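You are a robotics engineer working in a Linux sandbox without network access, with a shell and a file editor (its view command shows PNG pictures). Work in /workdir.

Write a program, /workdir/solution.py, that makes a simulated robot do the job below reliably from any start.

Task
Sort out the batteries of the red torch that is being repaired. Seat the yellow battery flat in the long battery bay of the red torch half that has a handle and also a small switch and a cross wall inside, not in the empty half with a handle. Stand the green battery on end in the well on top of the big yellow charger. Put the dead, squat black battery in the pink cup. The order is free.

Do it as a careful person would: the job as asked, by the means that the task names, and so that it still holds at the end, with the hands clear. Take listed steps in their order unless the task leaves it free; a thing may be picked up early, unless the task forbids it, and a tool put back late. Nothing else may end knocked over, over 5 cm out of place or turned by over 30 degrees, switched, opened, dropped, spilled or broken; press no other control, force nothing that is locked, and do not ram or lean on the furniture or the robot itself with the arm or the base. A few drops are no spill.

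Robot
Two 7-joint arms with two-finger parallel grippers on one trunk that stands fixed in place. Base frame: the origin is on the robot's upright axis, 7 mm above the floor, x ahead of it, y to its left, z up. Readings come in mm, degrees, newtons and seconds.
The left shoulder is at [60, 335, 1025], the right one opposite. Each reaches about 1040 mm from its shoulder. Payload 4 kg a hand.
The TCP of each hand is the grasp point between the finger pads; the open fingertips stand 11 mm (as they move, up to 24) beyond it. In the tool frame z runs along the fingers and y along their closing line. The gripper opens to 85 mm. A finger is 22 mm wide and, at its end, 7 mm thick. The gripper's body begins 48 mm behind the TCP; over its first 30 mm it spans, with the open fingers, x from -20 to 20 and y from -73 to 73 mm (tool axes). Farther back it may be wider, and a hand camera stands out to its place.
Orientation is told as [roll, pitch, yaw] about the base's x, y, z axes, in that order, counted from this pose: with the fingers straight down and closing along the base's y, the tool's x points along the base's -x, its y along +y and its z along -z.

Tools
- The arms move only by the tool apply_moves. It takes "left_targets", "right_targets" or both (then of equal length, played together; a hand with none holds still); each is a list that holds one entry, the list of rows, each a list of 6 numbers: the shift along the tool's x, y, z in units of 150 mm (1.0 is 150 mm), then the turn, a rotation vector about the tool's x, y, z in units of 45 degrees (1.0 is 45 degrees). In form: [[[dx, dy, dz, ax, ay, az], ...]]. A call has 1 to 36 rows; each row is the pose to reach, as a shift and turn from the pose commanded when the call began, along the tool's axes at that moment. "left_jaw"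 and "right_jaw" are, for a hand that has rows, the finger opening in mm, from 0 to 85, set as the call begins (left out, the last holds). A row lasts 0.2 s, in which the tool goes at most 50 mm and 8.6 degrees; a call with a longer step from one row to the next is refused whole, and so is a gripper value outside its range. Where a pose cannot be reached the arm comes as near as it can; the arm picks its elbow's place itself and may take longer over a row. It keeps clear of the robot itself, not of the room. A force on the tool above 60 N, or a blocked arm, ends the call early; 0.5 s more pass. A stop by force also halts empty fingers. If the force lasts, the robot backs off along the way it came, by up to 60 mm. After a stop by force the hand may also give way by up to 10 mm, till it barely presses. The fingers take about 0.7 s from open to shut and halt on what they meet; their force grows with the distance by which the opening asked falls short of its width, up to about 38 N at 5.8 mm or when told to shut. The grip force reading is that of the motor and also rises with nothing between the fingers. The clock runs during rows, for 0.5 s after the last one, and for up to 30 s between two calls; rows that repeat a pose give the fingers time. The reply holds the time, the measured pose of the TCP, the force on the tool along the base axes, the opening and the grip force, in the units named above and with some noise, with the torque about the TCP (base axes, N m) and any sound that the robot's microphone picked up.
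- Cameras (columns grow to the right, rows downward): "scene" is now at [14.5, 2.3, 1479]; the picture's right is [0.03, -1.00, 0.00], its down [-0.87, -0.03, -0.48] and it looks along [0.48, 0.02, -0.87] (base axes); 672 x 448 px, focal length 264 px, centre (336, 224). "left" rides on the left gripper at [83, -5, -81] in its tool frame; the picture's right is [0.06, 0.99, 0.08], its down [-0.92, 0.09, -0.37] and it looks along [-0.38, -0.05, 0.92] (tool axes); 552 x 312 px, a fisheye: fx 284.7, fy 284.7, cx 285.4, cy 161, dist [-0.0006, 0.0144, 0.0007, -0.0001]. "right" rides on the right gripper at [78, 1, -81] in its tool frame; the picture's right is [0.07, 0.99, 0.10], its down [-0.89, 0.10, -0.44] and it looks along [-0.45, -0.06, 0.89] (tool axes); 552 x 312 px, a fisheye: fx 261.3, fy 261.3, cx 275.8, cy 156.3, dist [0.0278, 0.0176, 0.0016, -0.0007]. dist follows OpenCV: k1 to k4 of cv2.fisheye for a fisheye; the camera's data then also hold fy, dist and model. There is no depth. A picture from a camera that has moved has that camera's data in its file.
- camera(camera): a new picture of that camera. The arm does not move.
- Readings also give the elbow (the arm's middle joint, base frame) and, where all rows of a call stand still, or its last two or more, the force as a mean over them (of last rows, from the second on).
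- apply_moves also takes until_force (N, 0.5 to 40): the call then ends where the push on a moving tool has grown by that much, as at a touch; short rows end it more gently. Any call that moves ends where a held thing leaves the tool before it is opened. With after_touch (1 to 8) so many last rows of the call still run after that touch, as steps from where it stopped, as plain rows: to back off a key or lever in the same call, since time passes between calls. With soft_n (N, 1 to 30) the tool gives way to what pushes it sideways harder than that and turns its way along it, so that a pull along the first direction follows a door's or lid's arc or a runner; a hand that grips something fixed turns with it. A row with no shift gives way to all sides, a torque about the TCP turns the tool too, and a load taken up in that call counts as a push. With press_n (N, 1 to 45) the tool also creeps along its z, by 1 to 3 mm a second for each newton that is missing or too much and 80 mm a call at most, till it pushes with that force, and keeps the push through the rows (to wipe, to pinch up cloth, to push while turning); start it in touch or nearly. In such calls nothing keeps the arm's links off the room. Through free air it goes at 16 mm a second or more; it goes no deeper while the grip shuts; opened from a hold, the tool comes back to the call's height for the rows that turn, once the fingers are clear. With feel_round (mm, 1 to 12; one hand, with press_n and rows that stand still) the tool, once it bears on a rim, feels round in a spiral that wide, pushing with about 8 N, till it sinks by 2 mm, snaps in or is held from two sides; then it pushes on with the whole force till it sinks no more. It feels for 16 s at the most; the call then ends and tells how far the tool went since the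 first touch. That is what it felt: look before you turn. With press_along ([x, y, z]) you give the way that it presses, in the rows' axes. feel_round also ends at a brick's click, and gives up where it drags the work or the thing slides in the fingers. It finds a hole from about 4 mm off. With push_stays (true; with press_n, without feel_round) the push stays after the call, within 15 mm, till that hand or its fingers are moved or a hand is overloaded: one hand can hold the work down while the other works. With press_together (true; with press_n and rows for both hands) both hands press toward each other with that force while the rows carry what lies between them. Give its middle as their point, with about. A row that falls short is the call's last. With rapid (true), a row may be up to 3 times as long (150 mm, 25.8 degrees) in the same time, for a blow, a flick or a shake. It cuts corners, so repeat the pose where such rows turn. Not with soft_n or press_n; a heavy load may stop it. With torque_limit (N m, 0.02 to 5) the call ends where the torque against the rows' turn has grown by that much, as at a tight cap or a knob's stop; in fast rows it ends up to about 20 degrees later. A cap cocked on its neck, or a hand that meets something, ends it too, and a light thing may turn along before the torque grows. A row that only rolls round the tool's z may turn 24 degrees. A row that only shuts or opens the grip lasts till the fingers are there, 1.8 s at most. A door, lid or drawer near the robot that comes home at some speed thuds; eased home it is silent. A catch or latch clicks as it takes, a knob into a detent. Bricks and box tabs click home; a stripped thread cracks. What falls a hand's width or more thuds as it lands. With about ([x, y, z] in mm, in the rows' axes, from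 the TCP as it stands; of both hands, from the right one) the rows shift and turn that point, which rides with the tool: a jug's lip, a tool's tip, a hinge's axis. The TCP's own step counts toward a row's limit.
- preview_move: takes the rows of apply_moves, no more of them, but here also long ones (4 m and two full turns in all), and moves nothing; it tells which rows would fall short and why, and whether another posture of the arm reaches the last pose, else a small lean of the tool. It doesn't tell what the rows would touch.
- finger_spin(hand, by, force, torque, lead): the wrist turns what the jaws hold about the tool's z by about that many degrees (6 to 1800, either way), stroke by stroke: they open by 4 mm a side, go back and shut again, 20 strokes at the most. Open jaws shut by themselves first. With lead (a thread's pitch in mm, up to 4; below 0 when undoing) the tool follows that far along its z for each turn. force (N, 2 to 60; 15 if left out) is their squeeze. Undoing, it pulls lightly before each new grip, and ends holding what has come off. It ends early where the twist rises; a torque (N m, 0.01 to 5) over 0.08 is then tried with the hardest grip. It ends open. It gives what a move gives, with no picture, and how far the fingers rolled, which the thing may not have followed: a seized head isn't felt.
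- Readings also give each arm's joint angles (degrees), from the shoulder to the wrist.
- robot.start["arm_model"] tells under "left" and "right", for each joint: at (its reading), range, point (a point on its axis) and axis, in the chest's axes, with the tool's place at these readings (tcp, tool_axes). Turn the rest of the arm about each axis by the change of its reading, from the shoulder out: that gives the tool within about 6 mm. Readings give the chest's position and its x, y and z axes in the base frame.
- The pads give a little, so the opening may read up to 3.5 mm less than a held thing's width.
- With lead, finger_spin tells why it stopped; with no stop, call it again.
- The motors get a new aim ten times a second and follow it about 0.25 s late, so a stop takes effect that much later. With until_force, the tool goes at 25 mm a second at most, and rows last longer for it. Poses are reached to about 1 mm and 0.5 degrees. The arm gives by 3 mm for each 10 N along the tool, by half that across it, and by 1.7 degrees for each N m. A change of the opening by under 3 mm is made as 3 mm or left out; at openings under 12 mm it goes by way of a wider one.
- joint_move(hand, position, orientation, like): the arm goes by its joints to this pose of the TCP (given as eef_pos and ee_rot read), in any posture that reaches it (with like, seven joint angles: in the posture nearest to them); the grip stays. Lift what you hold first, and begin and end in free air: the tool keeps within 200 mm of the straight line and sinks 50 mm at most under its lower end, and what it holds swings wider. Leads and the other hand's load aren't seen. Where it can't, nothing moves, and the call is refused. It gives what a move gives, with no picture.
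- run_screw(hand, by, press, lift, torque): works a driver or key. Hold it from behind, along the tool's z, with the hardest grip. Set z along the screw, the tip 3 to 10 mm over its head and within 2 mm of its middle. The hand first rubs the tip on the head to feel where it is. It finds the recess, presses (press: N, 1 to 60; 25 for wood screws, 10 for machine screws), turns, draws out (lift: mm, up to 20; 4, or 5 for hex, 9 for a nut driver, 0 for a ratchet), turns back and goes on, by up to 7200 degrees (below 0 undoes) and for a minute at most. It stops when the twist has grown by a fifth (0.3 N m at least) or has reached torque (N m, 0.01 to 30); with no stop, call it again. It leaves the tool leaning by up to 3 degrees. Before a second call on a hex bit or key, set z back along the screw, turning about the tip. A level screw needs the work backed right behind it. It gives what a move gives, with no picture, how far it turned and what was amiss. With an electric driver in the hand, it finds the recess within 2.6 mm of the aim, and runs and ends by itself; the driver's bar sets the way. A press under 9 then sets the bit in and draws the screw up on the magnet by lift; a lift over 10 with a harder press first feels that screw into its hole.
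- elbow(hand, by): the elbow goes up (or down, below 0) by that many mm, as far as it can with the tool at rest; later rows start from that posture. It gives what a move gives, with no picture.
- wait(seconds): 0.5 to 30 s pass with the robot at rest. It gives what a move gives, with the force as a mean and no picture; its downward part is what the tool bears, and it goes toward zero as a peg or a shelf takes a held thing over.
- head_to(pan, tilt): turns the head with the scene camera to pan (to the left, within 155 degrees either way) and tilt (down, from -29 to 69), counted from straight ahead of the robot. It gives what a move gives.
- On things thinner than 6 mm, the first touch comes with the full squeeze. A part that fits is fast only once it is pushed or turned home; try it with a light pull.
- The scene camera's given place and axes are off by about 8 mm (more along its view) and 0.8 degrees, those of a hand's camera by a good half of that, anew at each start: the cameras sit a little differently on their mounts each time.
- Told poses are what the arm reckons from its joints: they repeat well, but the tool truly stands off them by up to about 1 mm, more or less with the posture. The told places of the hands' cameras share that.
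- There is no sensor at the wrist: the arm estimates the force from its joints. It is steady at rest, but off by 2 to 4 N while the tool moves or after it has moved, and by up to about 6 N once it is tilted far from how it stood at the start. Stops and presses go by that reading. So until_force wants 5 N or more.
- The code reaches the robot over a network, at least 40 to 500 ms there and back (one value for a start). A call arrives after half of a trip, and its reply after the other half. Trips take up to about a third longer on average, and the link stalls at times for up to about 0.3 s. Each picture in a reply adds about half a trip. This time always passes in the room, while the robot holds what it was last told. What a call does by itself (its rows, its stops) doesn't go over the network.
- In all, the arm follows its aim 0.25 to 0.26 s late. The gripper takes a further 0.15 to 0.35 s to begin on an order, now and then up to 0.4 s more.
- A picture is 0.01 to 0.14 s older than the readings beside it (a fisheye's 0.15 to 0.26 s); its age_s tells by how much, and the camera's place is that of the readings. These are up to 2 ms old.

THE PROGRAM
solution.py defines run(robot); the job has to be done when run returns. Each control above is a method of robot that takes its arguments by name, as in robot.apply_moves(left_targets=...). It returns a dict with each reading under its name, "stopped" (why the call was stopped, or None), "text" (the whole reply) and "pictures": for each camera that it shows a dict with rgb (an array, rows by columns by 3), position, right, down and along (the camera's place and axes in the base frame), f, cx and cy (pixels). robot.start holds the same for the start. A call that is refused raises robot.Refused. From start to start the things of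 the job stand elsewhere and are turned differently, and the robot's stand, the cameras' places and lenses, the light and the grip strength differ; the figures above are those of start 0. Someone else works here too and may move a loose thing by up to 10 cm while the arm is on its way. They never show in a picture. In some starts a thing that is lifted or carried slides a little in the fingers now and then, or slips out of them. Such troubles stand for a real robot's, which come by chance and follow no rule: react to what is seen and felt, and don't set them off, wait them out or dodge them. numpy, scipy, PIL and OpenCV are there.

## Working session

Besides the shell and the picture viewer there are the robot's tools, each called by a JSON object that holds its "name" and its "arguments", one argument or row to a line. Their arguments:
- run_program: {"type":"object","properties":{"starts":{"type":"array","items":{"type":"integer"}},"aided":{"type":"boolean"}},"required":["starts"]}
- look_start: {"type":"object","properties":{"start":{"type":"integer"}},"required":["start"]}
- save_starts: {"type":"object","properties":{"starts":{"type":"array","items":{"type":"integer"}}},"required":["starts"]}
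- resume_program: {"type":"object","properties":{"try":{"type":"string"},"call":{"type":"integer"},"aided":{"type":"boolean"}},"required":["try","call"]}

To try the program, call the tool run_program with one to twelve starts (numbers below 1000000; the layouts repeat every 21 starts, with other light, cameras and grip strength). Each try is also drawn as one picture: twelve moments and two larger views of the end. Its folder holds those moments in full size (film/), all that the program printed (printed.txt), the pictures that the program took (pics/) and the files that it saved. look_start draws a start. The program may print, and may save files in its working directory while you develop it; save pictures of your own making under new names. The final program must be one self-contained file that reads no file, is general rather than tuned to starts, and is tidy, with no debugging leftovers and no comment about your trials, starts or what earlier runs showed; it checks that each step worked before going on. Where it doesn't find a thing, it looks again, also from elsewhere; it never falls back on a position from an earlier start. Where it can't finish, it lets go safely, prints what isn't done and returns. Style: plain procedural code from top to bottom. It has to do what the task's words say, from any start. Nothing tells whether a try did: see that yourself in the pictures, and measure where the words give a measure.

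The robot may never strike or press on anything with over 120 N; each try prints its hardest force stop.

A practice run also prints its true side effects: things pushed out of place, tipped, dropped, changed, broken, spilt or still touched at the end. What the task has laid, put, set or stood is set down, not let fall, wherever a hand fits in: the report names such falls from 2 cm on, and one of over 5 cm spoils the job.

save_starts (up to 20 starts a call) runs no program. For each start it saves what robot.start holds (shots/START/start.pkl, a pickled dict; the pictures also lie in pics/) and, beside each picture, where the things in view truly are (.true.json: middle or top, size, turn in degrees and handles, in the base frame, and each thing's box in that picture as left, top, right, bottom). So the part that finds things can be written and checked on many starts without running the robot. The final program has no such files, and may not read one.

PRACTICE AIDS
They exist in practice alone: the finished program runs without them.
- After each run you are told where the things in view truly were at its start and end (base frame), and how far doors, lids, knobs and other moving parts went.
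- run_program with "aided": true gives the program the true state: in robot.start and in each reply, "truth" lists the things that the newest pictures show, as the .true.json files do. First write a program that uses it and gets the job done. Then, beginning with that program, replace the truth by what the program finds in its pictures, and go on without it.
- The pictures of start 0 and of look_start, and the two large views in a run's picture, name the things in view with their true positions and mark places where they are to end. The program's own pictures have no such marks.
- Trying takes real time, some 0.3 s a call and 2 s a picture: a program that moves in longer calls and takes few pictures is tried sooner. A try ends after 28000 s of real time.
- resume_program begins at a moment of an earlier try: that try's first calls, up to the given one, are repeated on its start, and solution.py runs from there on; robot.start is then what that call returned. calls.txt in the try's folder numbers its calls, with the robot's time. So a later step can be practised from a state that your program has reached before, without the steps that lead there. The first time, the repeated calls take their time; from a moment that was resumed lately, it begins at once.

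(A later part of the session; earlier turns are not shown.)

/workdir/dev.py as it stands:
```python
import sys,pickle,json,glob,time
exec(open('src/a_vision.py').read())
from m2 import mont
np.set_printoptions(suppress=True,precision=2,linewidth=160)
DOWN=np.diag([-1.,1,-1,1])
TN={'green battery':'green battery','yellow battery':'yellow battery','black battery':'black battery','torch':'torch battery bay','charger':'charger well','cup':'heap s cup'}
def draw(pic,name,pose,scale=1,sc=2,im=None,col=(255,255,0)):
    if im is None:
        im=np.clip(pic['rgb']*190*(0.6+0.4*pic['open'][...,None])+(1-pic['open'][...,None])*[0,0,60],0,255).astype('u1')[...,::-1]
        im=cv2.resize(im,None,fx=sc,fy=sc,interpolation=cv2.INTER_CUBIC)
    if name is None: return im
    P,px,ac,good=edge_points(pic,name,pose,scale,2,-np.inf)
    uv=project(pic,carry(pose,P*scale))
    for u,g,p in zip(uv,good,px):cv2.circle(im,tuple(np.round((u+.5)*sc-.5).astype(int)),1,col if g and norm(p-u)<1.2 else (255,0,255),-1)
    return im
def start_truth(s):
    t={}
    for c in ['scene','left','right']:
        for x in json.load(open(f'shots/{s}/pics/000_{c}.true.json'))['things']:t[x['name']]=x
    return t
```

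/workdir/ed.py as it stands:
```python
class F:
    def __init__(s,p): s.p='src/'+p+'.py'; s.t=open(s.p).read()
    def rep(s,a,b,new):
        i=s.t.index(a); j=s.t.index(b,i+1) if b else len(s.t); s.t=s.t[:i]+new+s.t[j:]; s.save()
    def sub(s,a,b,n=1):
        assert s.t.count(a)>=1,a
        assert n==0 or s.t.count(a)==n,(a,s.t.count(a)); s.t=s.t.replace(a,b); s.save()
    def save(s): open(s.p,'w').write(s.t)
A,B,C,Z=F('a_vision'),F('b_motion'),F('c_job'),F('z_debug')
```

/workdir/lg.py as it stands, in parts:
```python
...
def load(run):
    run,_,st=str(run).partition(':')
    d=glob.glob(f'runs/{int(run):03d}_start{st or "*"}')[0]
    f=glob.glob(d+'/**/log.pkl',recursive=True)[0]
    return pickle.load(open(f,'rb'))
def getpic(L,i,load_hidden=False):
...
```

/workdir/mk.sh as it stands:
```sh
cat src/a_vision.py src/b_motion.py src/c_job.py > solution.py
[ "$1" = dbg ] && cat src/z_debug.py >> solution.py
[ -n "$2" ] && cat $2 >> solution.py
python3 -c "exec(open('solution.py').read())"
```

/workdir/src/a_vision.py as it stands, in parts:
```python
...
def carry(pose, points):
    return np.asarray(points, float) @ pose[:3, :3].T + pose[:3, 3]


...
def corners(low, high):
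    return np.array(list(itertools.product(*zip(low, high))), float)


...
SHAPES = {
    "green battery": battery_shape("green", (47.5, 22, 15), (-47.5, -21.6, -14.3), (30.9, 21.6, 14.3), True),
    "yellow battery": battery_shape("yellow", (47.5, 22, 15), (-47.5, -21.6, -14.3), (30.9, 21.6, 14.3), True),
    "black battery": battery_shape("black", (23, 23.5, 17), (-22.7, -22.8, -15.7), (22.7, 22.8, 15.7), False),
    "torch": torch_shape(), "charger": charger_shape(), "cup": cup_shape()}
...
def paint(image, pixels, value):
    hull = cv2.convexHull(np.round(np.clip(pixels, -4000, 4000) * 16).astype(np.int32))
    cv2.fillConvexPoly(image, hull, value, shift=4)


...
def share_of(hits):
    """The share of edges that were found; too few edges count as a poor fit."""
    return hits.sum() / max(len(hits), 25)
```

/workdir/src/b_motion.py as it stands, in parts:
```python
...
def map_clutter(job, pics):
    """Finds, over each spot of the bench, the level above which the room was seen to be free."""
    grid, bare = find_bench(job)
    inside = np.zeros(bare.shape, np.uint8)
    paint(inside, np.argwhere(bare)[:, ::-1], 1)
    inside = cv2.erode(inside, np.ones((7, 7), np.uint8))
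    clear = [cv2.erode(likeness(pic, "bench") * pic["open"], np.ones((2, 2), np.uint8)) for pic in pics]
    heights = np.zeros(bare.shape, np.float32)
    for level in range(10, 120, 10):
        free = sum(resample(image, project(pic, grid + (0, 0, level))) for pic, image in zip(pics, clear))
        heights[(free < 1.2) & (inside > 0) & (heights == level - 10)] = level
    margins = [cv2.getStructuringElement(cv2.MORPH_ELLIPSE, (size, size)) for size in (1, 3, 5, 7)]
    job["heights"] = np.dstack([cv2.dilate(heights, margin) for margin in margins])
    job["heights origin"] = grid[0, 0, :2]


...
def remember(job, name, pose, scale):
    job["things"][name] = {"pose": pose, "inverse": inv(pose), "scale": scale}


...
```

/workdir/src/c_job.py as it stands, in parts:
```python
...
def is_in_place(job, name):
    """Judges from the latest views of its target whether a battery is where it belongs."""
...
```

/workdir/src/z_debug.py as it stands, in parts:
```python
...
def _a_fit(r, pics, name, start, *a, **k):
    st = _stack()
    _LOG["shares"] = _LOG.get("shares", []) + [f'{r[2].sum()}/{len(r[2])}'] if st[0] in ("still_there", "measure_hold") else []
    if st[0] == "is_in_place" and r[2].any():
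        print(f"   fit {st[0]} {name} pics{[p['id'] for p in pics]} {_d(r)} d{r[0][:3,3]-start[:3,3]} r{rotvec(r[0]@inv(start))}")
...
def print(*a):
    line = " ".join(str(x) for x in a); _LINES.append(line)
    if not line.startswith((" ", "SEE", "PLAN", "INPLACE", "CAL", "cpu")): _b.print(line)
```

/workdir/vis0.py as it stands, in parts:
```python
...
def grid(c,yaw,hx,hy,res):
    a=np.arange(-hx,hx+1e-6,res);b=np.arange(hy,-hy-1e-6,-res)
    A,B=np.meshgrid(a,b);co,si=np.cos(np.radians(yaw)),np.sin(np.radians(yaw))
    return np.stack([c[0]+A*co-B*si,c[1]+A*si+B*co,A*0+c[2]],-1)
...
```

```bash
cd /workdir && cat > /tmp/e.py <<'EOF'
from ed import *
B.sub('''    inside = cv2.erode(inside, np.ones((7, 7), np.uint8))
''','''    inside = cv2.erode(inside, np.ones((7, 7), np.uint8))
    for name, thing in job["things"].items():
        low, high = SHAPES[name]["bounds"]
        paint(inside, (carry(thing["pose"], corners(np.subtract(low, 8), np.add(high, 8))) - grid[0, 0])[:, :2] / 8, 0)
''')
B.sub('''"""Finds, over each spot of the bench, the level above which the room was seen to be free."""''','''"""Finds, over each spot of the bench that no known thing takes, the level above which it was seen to be free."""''')
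EOF
PYTHONPATH=. python3 /tmp/e.py; python3 t10.py "yellow battery" 13:2 14:{1,4,5,6,7,8,9,10}; python3 t10.py "green battery" 13:2 14:{1,4,5,6,7,8,9,10}
```

```text
14:4 0.0s 13.3 left lean 20/20 wrist dir 172/95 d[-51. 359.] crowd 10.1 7.9 strain [array([0.4, 0. ]), array([0.5, 0. ])] [  0  45   0  88 -27  47 104]
13:2 0.0s 9.4 right lean 5/5 wrist dir -19/-97 d[ 21. 362.] crowd 7.4 13.6 strain [array([0.1, 0. ]), array([0.6, 0. ])] [  34   54    0   63   -4   58 -128]
14:5 0.0s 9.9 left lean 20/20 wrist dir 173/102 d[-117.  380.] crowd 6.7 7.9 strain [array([0.3, 0. ]), array([0.5, 0. ])] [ -2  37   0 108 -35  35 109]
14:1 0.0s 9.0 left lean 15/15 wrist dir 175/97 d[-67. 355.] crowd 6.6 8.1 strain [array([0.3, 0. ]), array([0.5, 0. ])] [  0  40   0  96 -22  42  98]
14:6 0.0s 12.8 left lean 30/30 wrist dir 166/88 d[ -7. 366.] crowd 6.9 8.0 strain [array([0.7, 0. ]), array([0.5, 0. ])] [  5  52   0  78 -38  53 111]
14:8 0.1s 14.6 left lean 30/30 wrist dir 163/85 d[ 11. 364.] crowd 8.8 8.0 strain [array([0.7, 0. ]), array([0.5, 0. ])] [  6  53   0  75 -37  55 111]
14:9 0.0s 7.6 left lean 15/15 wrist dir 173/95 d[-53. 359.] crowd 4.9 8.2 strain [array([0.6, 0. ]), array([0.5, 0. ])] [  3  42   0  94 -21  43  97]
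14:7 0.0s 14.6 left lean 30/30 wrist dir 169/83 d[-62. 391.] crowd 8.1 8.0 strain [array([1.3, 0. ]), array([0.6, 0. ])] [  1  50   0  83 -37  55 119]
14:10 0.0s 9.1 left lean 15/15 wrist dir 172/95 d[-56. 358.] crowd 6.6 8.1 strain [array([0.5, 0. ]), array([0.5, 0. ])] [  7  39   0 101 -24  37  96]
13:2 0.0s 1.4 left lean 35/55 wrist dir 87/102 d[ 98. 232.] crowd 0.0 0.0 strain [array([0.6, 0. ]), array([0.3, 0. ])] [-33  61   0  59 -49  87 -52]
14:4 0.1s 4.2 left lean 30/60 wrist dir -176/144 d[ 50. 268.] crowd 0.0 0.0 strain [array([ 3., 40.]), array([0.3, 0. ])] [-55  59   0  72 -65  71 -51]
14:1 0.1s 8.4 left lean 35/55 wrist dir -178/-136 d[ -4. 304.] crowd 0.0 0.0 strain [array([ 5., 40.]), array([  3., -40.])] [-63  44 -40 126 147  49  39]
14:5 0.1s 11.2 left lean 30/60 wrist dir -165/-105 d[ 18. 285.] crowd 7.6 0.0 strain [array([  2.4, -40. ]), array([0.2, 0. ])] [ -7  47   0 104  94  53  31]
14:8 0.0s 3.1 left lean 35/55 wrist dir 175/131 d[ 41. 257.] crowd 0.0 0.0 strain [array([  2.4, -40. ]), array([0.3, 0. ])] [-40  55   0  76 -62  67 -53]
14:6 0.0s 3.3 left lean 35/55 wrist dir 162/116 d[ 60. 323.] crowd 0.0 0.0 strain [array([ 2.2, 40. ]), array([0.7, 0. ])] [-44  69   0  44 -51  90 -60]
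14:9 0.0s 14.8 left lean 25/65 wrist dir 173/-75 d[121. 197.] crowd 9.5 0.0 strain [array([ 3., 40.]), array([0.5, 0. ])] [ 7 71  0 48 57 94 54]
14:7 0.0s 10.3 left lean 35/55 wrist dir -169/-120 d[ 27. 238.] crowd 7.9 0.0 strain [array([  1.6, -20. ]), array([0.2, 0. ])] [  4  44   0 106  92  47  36]
14:10 0.1s 3.8 left lean 25/65 wrist dir 149/-106 d[ 40. 275.] crowd 0.0 0.0 strain [array([ 1.9, 20. ]), array([0.1, 0. ])] [  2  48   0 116  96  62  16]
```

View /workdir/v/a.png

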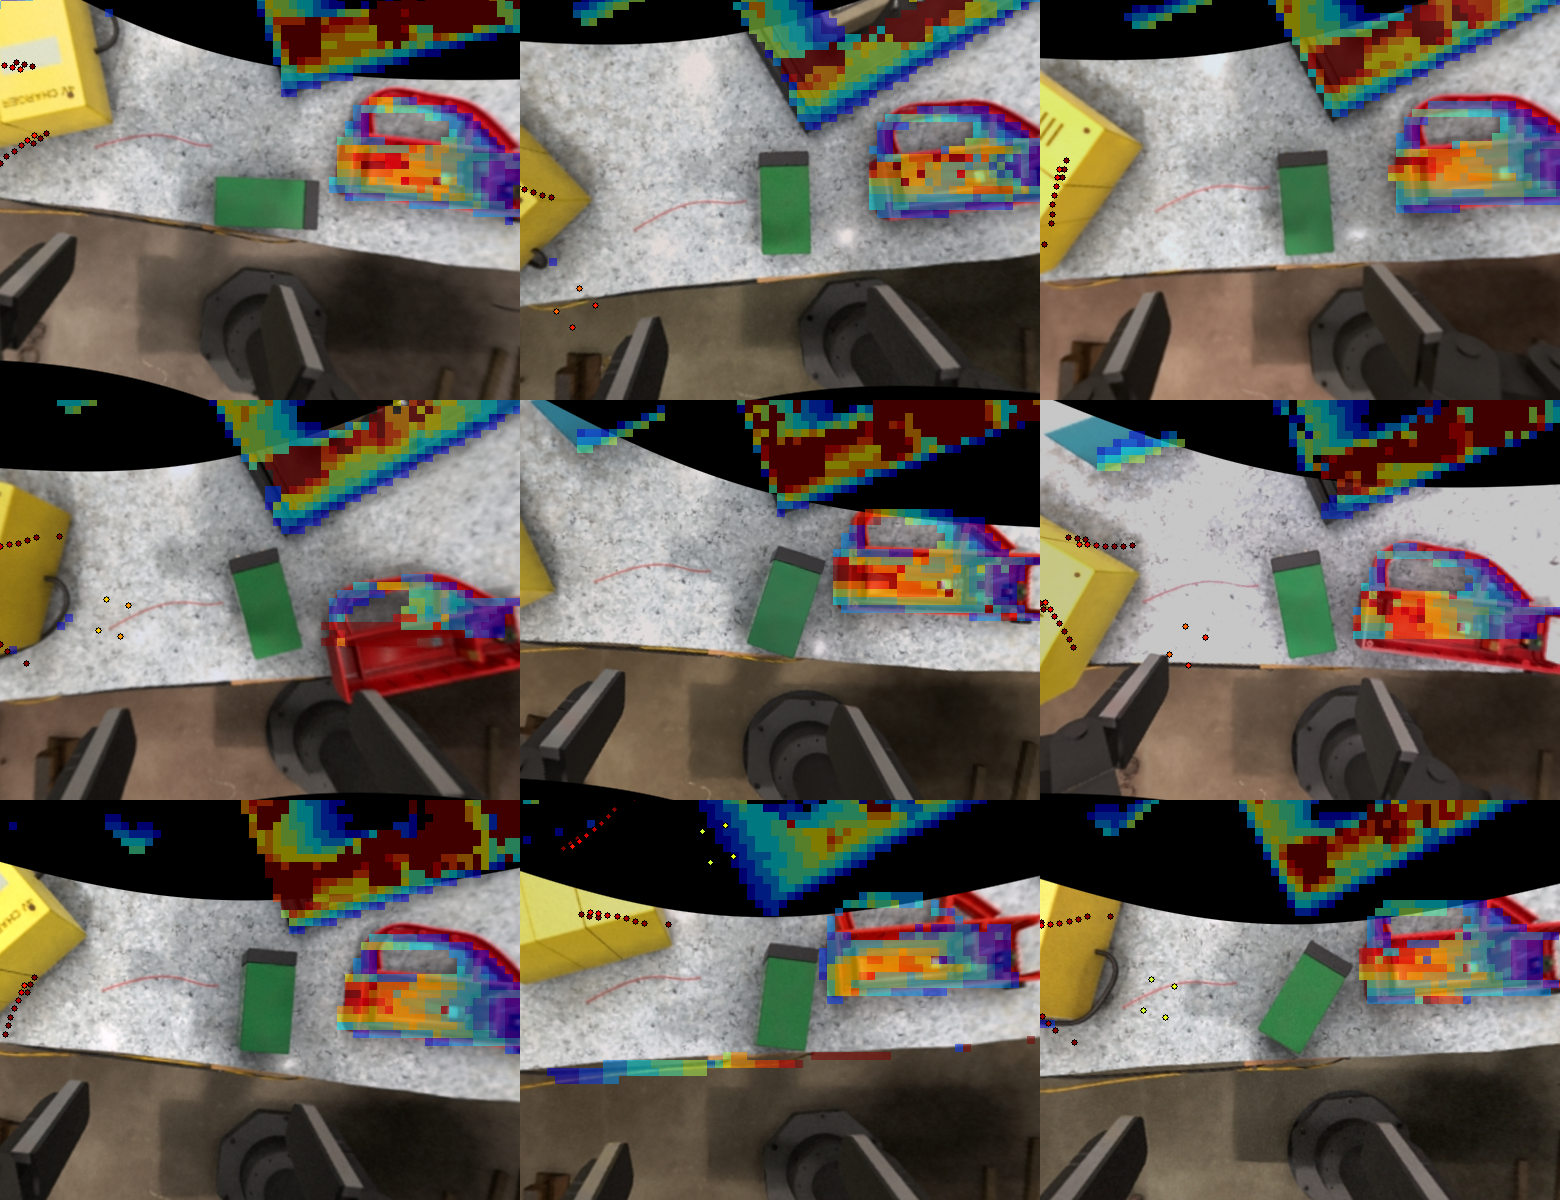

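```bash
cd /workdir && cat > /tmp/e.py <<'EOF'
from ed import *
Z.sub('''if st[0] == "is_in_place" and r[2].any():''','''if st[0] == "is_in_place" and share_of(r[2]) > 0.55:''')
EOF
PYTHONPATH=. python3 /tmp/e.py; cat > t11.py <<'EOF'
exec(open('lg.py').read())
for r,ids in (('14:9',(30,31)),('14:9',(35,36)),('14:6',(23,24)),('14:9',(40,41)),('14:7',(23,24))):
    L=load(r);J=L['job'];c=[c for c in L['calls'] if tuple(c[1])==ids][0];remember(J,'charger',c[4][1],1);J['views']={'charger':[getpic(L,i) for i in ids]};t=time.time()
    print(r,is_in_place(J,'green battery'),J['things']['green battery']['pose'][:3,3],time.time()-t)
EOF
python3 t11.py; bash mk.sh dbg; awk 'length>120{print FILENAME": "FNR}' src/[abc]*.py
```

```text
14:9 True [653.19 530.34 840.72] 0.056847333908081055
14:9 True [653.25 530.41 841.07] 0.0558934211730957
14:6 True [665.52 568.6  835.16] 0.05617809295654297
14:9 False [654.04 534.49 840.59] 0.05865120887756348
14:7 True [642.47 526.12 836.14] 0.022961854934692383
```

{"name": "run_program", "arguments": {
  "starts": [11,12,13,14,15,16,17,18,19],
  "aided": true
}}

```text
start 11: the program ran to its end; ended at 857 s after 537 calls; force stops 0; side effects: none; picture: runs/015_start11/film.png
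truly, at the start (base frame, mm): yellow battery middle [609.0, -202.0, 777.0], turned -13.0 degrees; torch battery bay top [591.0, 160.0, 767.0], turned -91.0 degrees; green battery middle [573.0, 287.0, 777.0], turned 168.0 degrees; tool stand middle [1187.0, 425.0, 788.0], turned 83.0 degrees; black battery middle [552.0, -260.0, 779.0], turned -102.0 degrees; heap s cup top [613.0, -455.0, 766.0], turned -73.0 degrees; red wire middle [563.0, -147.0, 764.0]; motor shaft middle [630.0, -134.0, 799.0], turned to 0.0 degrees (shut 0.0, open 360.0); motor cable middle [545.0, -65.0, 764.0]; motor lead middle [576.0, -85.0, 771.0]; fan motor middle [646.0, -67.0, 814.0], turned -104.0 degrees; motor lead middle [534.0, -31.0, 762.0]; charging board middle [611.0, -137.0, 765.0], turned -29.0 degrees; mains cable middle [502.0, -274.0, 744.0]; torch strap middle [538.0, -319.0, 763.0], its own corners [[587.0, -367.0, 763.0], [507.0, -257.0, 763.0], [491.0, -269.0, 760.0], [570.0, -379.0, 764.0]], 100% lying open; torn strap end middle [629.0, -249.0, 763.0], its own corners [[607.0, -255.0, 763.0], [646.0, -264.0, 763.0], [651.0, -243.0, 763.0], [612.0, -234.0, 763.0]], 100% lying open
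truly, at the end (base frame, mm): yellow battery middle [591.0, 163.0, 782.0], turned -91.0 degrees; torch battery bay top [591.0, 162.0, 767.0], turned -91.0 degrees; green battery middle [707.0, 467.0, 841.0], turned 97.0 degrees; charger well top [707.0, 467.0, 793.0], turned -83.0 degrees; tool stand middle [1187.0, 425.0, 788.0], turned 83.0 degrees; black battery middle [614.0, -454.0, 791.0], turned 180.0 degrees; heap s cup top [614.0, -455.0, 766.0], turned -73.0 degrees; charger switch middle [630.0, 514.0, 842.0], slid to 0.0 (shut 0.0, open 12.0)
truly, parts that move: motor shaft turns from 0 (shut) to 360 (open) degrees: 0 at the start, 0 to 0 on the way, 0 at the end; charger switch slides from 0 (shut) to 12 (open) mm: 0 at the start, 0 to 0 on the way, 0 at the end; carton flap turns from 0 (shut) to 150 (open) degrees: -0 at the start, -0 to -0 on the way, -0 at the end; tool drawer slides from 0 (shut) to 260 (open) mm: -0 at the start, -0 to -0 on the way, -0 at the end; iron mains switch turns from -12 (shut) to 12 (open) degrees: -12 at the start, -12 to -12 on the way, -12 at the end; meter power key slides from 0 (shut) to 2 (open) mm: -0 at the start, -0 to -0 on the way, -0 at the end; minus contact spring slides from 0 (shut) to 3 (open) mm: -0 at the start, -0 to 1 on the way, 1 at the end; plus contact spring slides from 0 (shut) to 3 (open) mm: -0 at the start, -0 to 1 on the way, 1 at the end
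The green battery is not to be found.
The yellow battery slipped out of the fingers.
The green battery is not to be found.
Not done: the green battery into the charger.
Done: the yellow battery into the torch.
Done: the black battery into the cup.

start 12: the program ran to its end; ended at 549 s after 276 calls; force stops 0; side effects: none; picture: runs/015_start12/film.png
truly, at the start (base frame, mm): yellow battery middle [649.0, -157.0, 782.0], turned -6.0 degrees; torch battery bay top [588.0, 200.0, 771.0], turned -84.0 degrees; green battery middle [536.0, 360.0, 782.0], turned -159.0 degrees; charger well top [614.0, 645.0, 798.0], turned -76.0 degrees; tool stand middle [1225.0, 329.0, 793.0], turned 129.0 degrees; black battery middle [600.0, -222.0, 784.0], turned -95.0 degrees; heap s cup top [698.0, -407.0, 771.0], turned -103.0 degrees; red wire middle [598.0, -108.0, 768.0]; mains cable middle [552.0, -242.0, 749.0]; motor cable middle [571.0, -31.0, 768.0]; torch strap middle [593.0, -281.0, 768.0], its own corners [[647.0, -324.0, 768.0], [555.0, -224.0, 768.0], [540.0, -238.0, 764.0], [632.0, -338.0, 768.0]], 100% lying open; motor shaft middle [662.0, -88.0, 803.0], turned to 0.0 degrees (shut 0.0, open 360.0); motor lead middle [587.0, -34.0, 771.0]; fan motor middle [670.0, -19.0, 818.0], turned -97.0 degrees; charging board middle [643.0, -93.0, 769.0], turned -22.0 degrees; motor lead middle [551.0, 36.0, 766.0]
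truly, at the end (base frame, mm): yellow battery middle [587.0, 204.0, 787.0], turned -84.0 degrees; torch battery bay top [587.0, 203.0, 771.0], turned -84.0 degrees; green battery middle [614.0, 644.0, 845.0], turned 105.0 degrees; charger well top [614.0, 645.0, 798.0], turned -76.0 degrees; tool stand middle [1225.0, 329.0, 793.0], turned 129.0 degrees; black battery middle [691.0, -408.0, 796.0], turned 178.0 degrees; charger switch middle [531.0, 682.0, 846.0], slid to 0.0 (shut 0.0, open 12.0)
truly, parts that move: motor shaft turns from 0 (shut) to 360 (open) degrees: 0 at the start, 0 to 0 on the way, 0 at the end; charger switch slides from 0 (shut) to 12 (open) mm: 0 at the start, 0 to 0 on the way, 0 at the end; carton flap turns from 0 (shut) to 150 (open) degrees: -0 at the start, -0 to -0 on the way, -0 at the end; meter power key slides from 0 (shut) to 2 (open) mm: -0 at the start, -0 to -0 on the way, -0 at the end; tool drawer slides from 0 (shut) to 260 (open) mm: -0 at the start, -0 to -0 on the way, -0 at the end; minus contact spring slides from 0 (shut) to 3 (open) mm: -0 at the start, -0 to -0 on the way, -0 at the end; plus contact spring slides from 0 (shut) to 3 (open) mm: -0 at the start, -0 to -0 on the way, -0 at the end; torch switch slides from 0 (shut) to 8 (open) mm: 0 at the start, 0 to 0 on the way, 0 at the end
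The green battery slipped out of the fingers.
Done: the green battery into the charger.
Done: the yellow battery into the torch.
Done: the black battery into the cup.

start 13: the program ran to its end; ended at 558 s after 259 calls; force stops 0; side effects: none; picture: runs/015_start13/film.png
truly, at the start (base frame, mm): yellow battery middle [536.0, -265.0, 772.0], turned -17.0 degrees; torch battery bay top [544.0, 98.0, 761.0], turned -95.0 degrees; green battery middle [513.0, 291.0, 772.0], turned -93.0 degrees; tool stand middle [1264.0, 230.0, 782.0], turned -83.0 degrees; black battery middle [475.0, -319.0, 773.0], turned -106.0 degrees; heap s cup top [496.0, -546.0, 760.0], turned -93.0 degrees; torch case middle [563.0, 76.0, 769.0], turned -95.0 degrees; torch switch middle [504.0, 9.0, 773.0], slid to 0.0 (shut 0.0, open 8.0); motor shaft middle [562.0, -197.0, 795.0], turned to 0.0 degrees (shut 0.0, open 360.0); pink wire middle [568.0, 355.0, 757.0]; black wire middle [485.0, -203.0, 758.0]; red wire middle [495.0, -207.0, 758.0]; fan motor middle [583.0, -131.0, 807.0], turned -108.0 degrees; motor lead middle [476.0, -56.0, 755.0]; charger switch middle [509.0, 495.0, 836.0], slid to 0.0 (shut 0.0, open 12.0); motor lead middle [510.0, -146.0, 764.0]
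truly, at the end (base frame, mm): yellow battery middle [545.0, 99.0, 776.0], turned -94.0 degrees; torch battery bay top [545.0, 97.0, 761.0], turned -94.0 degrees; green battery middle [594.0, 534.0, 835.0], turned 156.0 degrees; charger well top [591.0, 535.0, 787.0], turned -26.0 degrees; tool stand middle [1264.0, 230.0, 782.0], turned -83.0 degrees; black battery middle [501.0, -541.0, 785.0], turned 139.0 degrees; heap s cup top [498.0, -545.0, 760.0], turned -90.0 degrees; charger switch middle [509.0, 495.0, 836.0], slid to 0.0 (shut 0.0, open 12.0); plastic cup middle [498.0, -545.0, 802.0], turned -90.0 degrees; battery charger middle [575.0, 514.0, 794.0], turned -24.0 degrees
truly, parts that move: torch switch slides from 0 (shut) to 8 (open) mm: 0 at the start, 0 to 0 on the way, 0 at the end; motor shaft turns from 0 (shut) to 360 (open) degrees: 0 at the start, 0 to 0 on the way, 0 at the end; charger switch slides from 0 (shut) to 12 (open) mm: 0 at the start, 0 to 0 on the way, 0 at the end; carton flap turns from 0 (shut) to 150 (open) degrees: -0 at the start, -0 to -0 on the way, -0 at the end; meter power key slides from 0 (shut) to 2 (open) mm: -0 at the start, -0 to -0 on the way, -0 at the end; plus contact spring slides from 0 (shut) to 3 (open) mm: -0 at the start, -0 to -0 on the way, -0 at the end; minus contact spring slides from 0 (shut) to 3 (open) mm: -0 at the start, -0 to -0 on the way, -0 at the end; tool drawer slides from 0 (shut) to 260 (open) mm: -0 at the start, -0 to -0 on the way, -0 at the end
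Done: the green battery into the charger.
Done: the yellow battery into the torch.
Done: the black battery into the cup.

start 14: the program ran to its end; ended at 772 s after 369 calls; force stops 0; side effects: none; picture: runs/015_start14/film.png
truly, at the start (base frame, mm): yellow battery middle [580.0, -143.0, 772.0], turned -7.0 degrees; torch battery bay top [528.0, 216.0, 762.0], turned -85.0 degrees; green battery middle [509.0, 370.0, 772.0], turned 8.0 degrees; charger well top [499.0, 619.0, 788.0], turned -171.0 degrees; tool stand middle [1182.0, 230.0, 783.0], turned 168.0 degrees; black battery middle [529.0, -206.0, 774.0], turned -96.0 degrees; heap s cup top [611.0, -394.0, 761.0], turned -81.0 degrees; motor shaft middle [596.0, -57.0, 811.0], turned to 0.0 degrees (shut 0.0, open 360.0); black wire middle [520.0, -90.0, 759.0]; red wire middle [530.0, -93.0, 759.0]; motor cable middle [512.0, -19.0, 760.0]; fan motor middle [607.0, 13.0, 804.0], turned -99.0 degrees; motor lead middle [513.0, -15.0, 759.0]; charging board middle [576.0, -78.0, 760.0], turned -23.0 degrees; motor lead middle [491.0, 19.0, 756.0]; mains cable middle [481.0, -225.0, 739.0]
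truly, at the end (base frame, mm): yellow battery middle [531.0, 220.0, 777.0], turned -86.0 degrees; torch battery bay top [531.0, 219.0, 762.0], turned -86.0 degrees; green battery middle [500.0, 620.0, 836.0], turned 11.0 degrees; charger well top [499.0, 619.0, 788.0], turned -171.0 degrees; tool stand middle [1182.0, 230.0, 783.0], turned 168.0 degrees; black battery middle [606.0, -399.0, 786.0], turned -173.0 degrees; heap s cup top [607.0, -397.0, 761.0], turned -79.0 degrees; battery charger middle [500.0, 645.0, 795.0], turned -169.0 degrees
truly, parts that move: motor shaft turns from 0 (shut) to 360 (open) degrees: 0 at the start, 0 to 0 on the way, 0 at the end; charger switch slides from 0 (shut) to 12 (open) mm: 0 at the start, 0 to 0 on the way, 0 at the end; carton flap turns from 0 (shut) to 150 (open) degrees: -0 at the start, -0 to -0 on the way, -0 at the end; meter power key slides from 0 (shut) to 2 (open) mm: -0 at the start, -0 to -0 on the way, -0 at the end; tool drawer slides from 0 (shut) to 260 (open) mm: -0 at the start, -0 to -0 on the way, -0 at the end; iron mains switch turns from -12 (shut) to 12 (open) degrees: -12 at the start, -12 to -12 on the way, -12 at the end; minus contact spring slides from 0 (shut) to 3 (open) mm: -0 at the start, -0 to 1 on the way, 1 at the end; plus contact spring slides from 0 (shut) to 3 (open) mm: -0 at the start, -0 to 1 on the way, 1 at the end
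The green battery slipped out of the fingers.
The green battery slipped out of the fingers.
The green battery slipped out of the fingers.
The black battery slipped out of the fingers.
Done: the green battery into the charger.
Done: the yellow battery into the torch.
Done: the black battery into the cup.

start 15: the program ran to its end; ended at 654 s after 330 calls; force stops 0; side effects: none; picture: runs/015_start15/film.png
truly, at the start (base frame, mm): yellow battery middle [659.0, -206.0, 766.0], turned -7.0 degrees; torch battery bay top [605.0, 153.0, 756.0], turned -85.0 degrees; green battery middle [585.0, 311.0, 766.0], turned -7.0 degrees; charger well top [597.0, 601.0, 782.0], turned -136.0 degrees; tool stand middle [1246.0, 191.0, 777.0], turned 118.0 degrees; black battery middle [609.0, -269.0, 768.0], turned -96.0 degrees; heap s cup top [680.0, -463.0, 755.0], turned -68.0 degrees; mains cable middle [560.0, -289.0, 733.0]; motor cable middle [581.0, -74.0, 753.0]; motor lead middle [615.0, -89.0, 759.0]; motor shaft middle [673.0, -136.0, 788.0], turned to 0.0 degrees (shut 0.0, open 360.0); torch strap middle [600.0, -329.0, 752.0], its own corners [[654.0, -372.0, 752.0], [564.0, -271.0, 752.0], [548.0, -284.0, 748.0], [638.0, -386.0, 752.0]], 100% lying open; motor lead middle [565.0, -15.0, 750.0]; fan motor middle [683.0, -67.0, 802.0], turned -98.0 degrees; charging board middle [654.0, -141.0, 754.0], turned -23.0 degrees; torn strap end middle [684.0, -251.0, 752.0], its own corners [[663.0, -259.0, 752.0], [703.0, -264.0, 752.0], [705.0, -243.0, 752.0], [665.0, -238.0, 752.0]], 100% lying open
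truly, at the end (base frame, mm): yellow battery middle [605.0, 155.0, 771.0], turned -85.0 degrees; torch battery bay top [605.0, 153.0, 756.0], turned -85.0 degrees; green battery middle [598.0, 601.0, 829.0], turned 46.0 degrees; charger well top [597.0, 601.0, 782.0], turned -136.0 degrees; tool stand middle [1246.0, 191.0, 777.0], turned 118.0 degrees; black battery middle [671.0, -462.0, 780.0], turned 180.0 degrees; heap s cup top [673.0, -463.0, 755.0], turned -67.0 degrees
truly, parts that move: motor shaft turns from 0 (shut) to 360 (open) degrees: 0 at the start, 0 to 0 on the way, 0 at the end; carton flap turns from 0 (shut) to 150 (open) degrees: -0 at the start, -0 to -0 on the way, -0 at the end; meter power key slides from 0 (shut) to 2 (open) mm: -0 at the start, -0 to -0 on the way, -0 at the end; charger switch slides from 0 (shut) to 12 (open) mm: 0 at the start, 0 to 0 on the way, 0 at the end; plus contact spring slides from 0 (shut) to 3 (open) mm: -0 at the start, -0 to -0 on the way, -0 at the end; minus contact spring slides from 0 (shut) to 3 (open) mm: -0 at the start, -0 to -0 on the way, -0 at the end; tool drawer slides from 0 (shut) to 260 (open) mm: 0 at the start, 0 to 0 on the way, 0 at the end; torch switch slides from 0 (shut) to 8 (open) mm: 0 at the start, 0 to 0 on the way, 0 at the end
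The green battery slipped out of the fingers.
The black battery slipped out of the fingers.
Done: the green battery into the charger.
Done: the yellow battery into the torch.
Done: the black battery into the cup.

start 16: the program ran to its end; ended at 1263 s after 678 calls; force stops 0; side effects: battery new on the floor; battery old on the floor; hob lid was pushed out of place; battery old was dropped, not set down; battery new was dropped, not set down; picture: runs/015_start16/film.png
truly, at the start (base frame, mm): yellow battery middle [664.0, -168.0, 776.0], turned -5.0 degrees; torch battery bay top [597.0, 189.0, 766.0], turned -83.0 degrees; green battery middle [570.0, 349.0, 776.0], turned 15.0 degrees; charger well top [599.0, 635.0, 792.0], turned -160.0 degrees; tool stand middle [1257.0, 357.0, 787.0], turned -136.0 degrees; black battery middle [616.0, -233.0, 778.0], turned -94.0 degrees; heap s cup top [677.0, -429.0, 765.0], turned -75.0 degrees; red wire middle [612.0, -120.0, 762.0]; motor cable middle [589.0, -47.0, 763.0]; motor lead middle [602.0, -52.0, 766.0]; mains cable middle [568.0, -254.0, 743.0]; motor shaft middle [675.0, -98.0, 797.0], turned to 0.0 degrees (shut 0.0, open 360.0); motor lead middle [574.0, -17.0, 762.0]; torch strap middle [610.0, -293.0, 762.0], its own corners [[665.0, -335.0, 762.0], [571.0, -236.0, 762.0], [556.0, -250.0, 758.0], [650.0, -349.0, 762.0]], 100% lying open; fan motor middle [683.0, -29.0, 812.0], turned -96.0 degrees; charging board middle [657.0, -104.0, 764.0], turned -21.0 degrees
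truly, at the end (base frame, mm): yellow battery middle [396.0, -317.0, 16.0], turned -70.0 degrees; torch battery bay top [597.0, 189.0, 766.0], turned -83.0 degrees; green battery middle [596.0, 634.0, 840.0], turned 24.0 degrees; tool stand middle [1257.0, 357.0, 787.0], turned -136.0 degrees; black battery middle [799.0, -278.0, 18.0], turned 114.0 degrees; heap s cup top [677.0, -429.0, 765.0], turned -75.0 degrees
truly, parts that move: motor shaft turns from 0 (shut) to 360 (open) degrees: 0 at the start, 0 to 0 on the way, 0 at the end; carton flap turns from 0 (shut) to 150 (open) degrees: -0 at the start, -0 to -0 on the way, -0 at the end; charger switch slides from 0 (shut) to 12 (open) mm: 0 at the start, 0 to 0 on the way, 0 at the end; meter power key slides from 0 (shut) to 2 (open) mm: -0 at the start, -0 to -0 on the way, -0 at the end; tool drawer slides from 0 (shut) to 260 (open) mm: -0 at the start, -0 to -0 on the way, -0 at the end; minus contact spring slides from 0 (shut) to 3 (open) mm: -0 at the start, -0 to -0 on the way, -0 at the end; plus contact spring slides from 0 (shut) to 3 (open) mm: -0 at the start, -0 to -0 on the way, -0 at the end; torch switch slides from 0 (shut) to 8 (open) mm: 0 at the start, 0 to 0 on the way, 0 at the end
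The green battery slipped out of the fingers.
The yellow battery slipped out of the fingers.
No hand can take the yellow battery where it lies.
The black battery slipped out of the fingers.
The black battery slipped out of the fingers.
REFUSED joint_move it found no way there; nothing moved
REFUSED joint_move it found no way there; nothing moved
REFUSED joint_move it found no way there; nothing moved
REFUSED joint_move it found no way there; nothing moved
REFUSED joint_move it found no way there; nothing moved
REFUSED joint_move it found no way there; nothing moved
No hand can take the yellow battery where it lies.
REFUSED joint_move it found no way there; nothing moved
REFUSED joint_move it found no way there; nothing moved
REFUSED joint_move it found no way there; nothing moved
REFUSED joint_move it found no way there; nothing moved
REFUSED joint_move it found no way there; nothing moved
REFUSED joint_move it found no way there; nothing moved
REFUSED joint_move it found no way there; nothing moved
REFUSED joint_move it found no way there; nothing moved
REFUSED joint_move it found no way there; nothing moved
REFUSED joint_move it found no way there; nothing moved
REFUSED joint_move it found no way there; nothing moved
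REFUSED joint_move it found no way there; nothing moved
REFUSED joint_move it found no way there; nothing moved
REFUSED joint_move it found no way there; nothing moved
REFUSED joint_move it found no way there; nothing moved
REFUSED joint_move it found no way there; nothing moved
REFUSED joint_move it found no way there; nothing moved
REFUSED joint_move it found no way there; nothing moved
REFUSED joint_move it found no way there; nothing moved
REFUSED joint_move it found no way there; nothing moved
No hand can take the black battery where it lies.
Done: the green battery into the charger.
Not done: the yellow battery into the torch.
Not done: the black battery into the cup.

start 17: the program ran to its end; ended at 939 s after 463 calls; force stops 0; side effects: none; picture: runs/015_start17/film.png
truly, at the start (base frame, mm): yellow battery middle [612.0, -178.0, 779.0], turned -9.0 degrees; torch battery bay top [574.0, 182.0, 769.0], turned -87.0 degrees; green battery middle [565.0, 326.0, 779.0], turned -102.0 degrees; charger well top [603.0, 637.0, 795.0], turned -144.0 degrees; tool stand middle [1227.0, 431.0, 790.0], turned -44.0 degrees; black battery middle [559.0, -240.0, 781.0], turned -98.0 degrees; heap s cup top [618.0, -424.0, 768.0], turned -71.0 degrees; motor shaft middle [629.0, -109.0, 801.0], turned to 0.0 degrees (shut 0.0, open 360.0); fan motor middle [642.0, -41.0, 815.0], turned -100.0 degrees; black wire middle [554.0, -123.0, 766.0]; torch case middle [596.0, 163.0, 777.0], turned -87.0 degrees; motor cable middle [541.0, -45.0, 766.0]; red wire middle [564.0, -127.0, 765.0]; motor lead middle [559.0, -57.0, 768.0]; motor lead middle [527.0, -4.0, 763.0]; pink wire middle [564.0, 441.0, 765.0]
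truly, at the end (base frame, mm): yellow battery middle [573.0, 185.0, 784.0], turned -87.0 degrees; torch battery bay top [573.0, 184.0, 769.0], turned -87.0 degrees; green battery middle [602.0, 635.0, 843.0], turned 125.0 degrees; charger well top [603.0, 637.0, 795.0], turned -144.0 degrees; tool stand middle [1227.0, 431.0, 790.0], turned -44.0 degrees; black battery middle [623.0, -419.0, 793.0], turned 176.0 degrees; heap s cup top [620.0, -421.0, 768.0], turned -72.0 degrees
truly, parts that move: motor shaft turns from 0 (shut) to 360 (open) degrees: 0 at the start, 0 to 0 on the way, 0 at the end; carton flap turns from 0 (shut) to 150 (open) degrees: -0 at the start, -0 to -0 on the way, -0 at the end; charger switch slides from 0 (shut) to 12 (open) mm: 0 at the start, 0 to 0 on the way, 0 at the end; meter power key slides from 0 (shut) to 2 (open) mm: -0 at the start, -0 to -0 on the way, -0 at the end; tool drawer slides from 0 (shut) to 260 (open) mm: -0 at the start, -0 to -0 on the way, -0 at the end; iron mains switch turns from -12 (shut) to 12 (open) degrees: -12 at the start, -12 to -12 on the way, -12 at the end; minus contact spring slides from 0 (shut) to 3 (open) mm: -0 at the start, -0 to -0 on the way, -0 at the end; plus contact spring slides from 0 (shut) to 3 (open) mm: -0 at the start, -0 to 1 on the way, 1 at the end
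Done: the green battery into the charger.
Done: the yellow battery into the torch.
Done: the black battery into the cup.

start 18: the program ran to its end; ended at 518 s after 260 calls; force stops 0; side effects: none; picture: runs/015_start18/film.png
truly, at the start (base frame, mm): yellow battery middle [651.0, -105.0, 780.0], turned -6.0 degrees; torch battery bay top [588.0, 252.0, 769.0], turned -84.0 degrees; green battery middle [564.0, 409.0, 780.0], turned -3.0 degrees; charger well top [562.0, 676.0, 795.0], turned -36.0 degrees; tool stand middle [1214.0, 395.0, 791.0], turned 22.0 degrees; black battery middle [602.0, -170.0, 782.0], turned -95.0 degrees; heap s cup top [699.0, -356.0, 769.0], turned -87.0 degrees; torch case middle [611.0, 234.0, 778.0], turned -84.0 degrees; pink wire middle [561.0, 510.0, 765.0]; black cable middle [474.0, 541.0, 745.0]; charger switch middle [475.0, 652.0, 844.0], slid to 0.0 (shut 0.0, open 12.0); yellow wire middle [466.0, 521.0, 707.0]; motor cable middle [570.0, 24.0, 767.0]; motor lead middle [576.0, 30.0, 767.0]
truly, at the end (base frame, mm): yellow battery middle [587.0, 254.0, 784.0], turned -84.0 degrees; torch battery bay top [586.0, 253.0, 769.0], turned -84.0 degrees; green battery middle [564.0, 674.0, 843.0], turned -34.0 degrees; charger well top [562.0, 676.0, 795.0], turned -36.0 degrees; tool stand middle [1214.0, 395.0, 791.0], turned 22.0 degrees; black battery middle [701.0, -352.0, 793.0], turned -180.0 degrees; heap s cup top [700.0, -356.0, 769.0], turned -87.0 degrees; charger switch middle [475.0, 652.0, 844.0], slid to 0.0 (shut 0.0, open 12.0); battery charger middle [543.0, 658.0, 802.0], turned -34.0 degrees
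truly, parts that move: charger switch slides from 0 (shut) to 12 (open) mm: 0 at the start, 0 to 0 on the way, 0 at the end; carton flap turns from 0 (shut) to 150 (open) degrees: -0 at the start, -0 to -0 on the way, -0 at the end; meter power key slides from 0 (shut) to 2 (open) mm: -0 at the start, -0 to -0 on the way, -0 at the end; minus contact spring slides from 0 (shut) to 3 (open) mm: -0 at the start, -0 to -0 on the way, -0 at the end; tool drawer slides from 0 (shut) to 260 (open) mm: -0 at the start, -0 to -0 on the way, -0 at the end; iron mains switch turns from -12 (shut) to 12 (open) degrees: -12 at the start, -12 to -12 on the way, -12 at the end; plus contact spring slides from 0 (shut) to 3 (open) mm: -0 at the start, -0 to -0 on the way, -0 at the end; torch switch slides from 0 (shut) to 8 (open) mm: 0 at the start, 0 to 0 on the way, 0 at the end
Done: the green battery into the charger.
Done: the yellow battery into the torch.
Done: the black battery into the cup.

start 19: the program ran to its end; ended at 771 s after 370 calls; force stops 0; side effects: none; picture: runs/015_start19/film.png
truly, at the start (base frame, mm): yellow battery middle [643.0, -121.0, 771.0], turned -6.0 degrees; torch battery bay top [583.0, 237.0, 761.0], turned -84.0 degrees; green battery middle [558.0, 396.0, 771.0], turned -2.0 degrees; charger well top [539.0, 679.0, 787.0], turned -1.0 degrees; tool stand middle [1202.0, 484.0, 782.0], turned 106.0 degrees; black battery middle [594.0, -185.0, 773.0], turned -95.0 degrees; heap s cup top [679.0, -363.0, 760.0], turned -86.0 degrees; motor cable middle [582.0, -7.0, 767.0]; red wire middle [592.0, -72.0, 757.0]; motor shaft middle [656.0, -51.0, 792.0], turned to 0.0 degrees (shut 0.0, open 360.0);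 motor lead middle [584.0, -4.0, 761.0]; motor lead middle [569.0, 15.0, 758.0]; mains cable middle [546.0, -205.0, 738.0]; fan motor middle [665.0, 17.0, 807.0], turned -97.0 degrees; charging board middle [638.0, -56.0, 758.0], turned -22.0 degrees; torch strap middle [587.0, -245.0, 757.0], its own corners [[641.0, -288.0, 757.0], [549.0, -187.0, 757.0], [534.0, -201.0, 753.0], [626.0, -301.0, 757.0]], 100% lying open
truly, at the end (base frame, mm): yellow battery middle [583.0, 240.0, 776.0], turned -84.0 degrees; torch battery bay top [583.0, 238.0, 761.0], turned -84.0 degrees; green battery middle [541.0, 679.0, 835.0], turned 163.0 degrees; tool stand middle [1202.0, 484.0, 782.0], turned 106.0 degrees; black battery middle [680.0, -361.0, 785.0], turned 178.0 degrees; heap s cup top [679.0, -363.0, 760.0], turned -86.0 degrees; charger switch middle [481.0, 609.0, 836.0], slid to -0.0 (shut 0.0, open 12.0)
truly, parts that move: motor shaft turns from 0 (shut) to 360 (open) degrees: 0 at the start, 0 to 0 on the way, 0 at the end; charger switch slides from 0 (shut) to 12 (open) mm: 0 at the start, 0 to 0 on the way, -0 at the end; carton flap turns from 0 (shut) to 150 (open) degrees: -0 at the start, -0 to -0 on the way, -0 at the end; meter power key slides from 0 (shut) to 2 (open) mm: -0 at the start, -0 to -0 on the way, -0 at the end; plus contact spring slides from 0 (shut) to 3 (open) mm: -0 at the start, -0 to -0 on the way, -0 at the end; minus contact spring slides from 0 (shut) to 3 (open) mm: -0 at the start, -0 to -0 on the way, -0 at the end; tool drawer slides from 0 (shut) to 260 (open) mm: -0 at the start, -0 to -0 on the way, -0 at the end; iron mains switch turns from -12 (shut) to 12 (open) degrees: -12 at the start, -12 to -12 on the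 way, -12 at the end
The green battery slipped out of the fingers.
The yellow battery slipped out of the fingers.
Done: the green battery into the charger.
Done: the yellow battery into the torch.
Done: the black battery into the cup.
```

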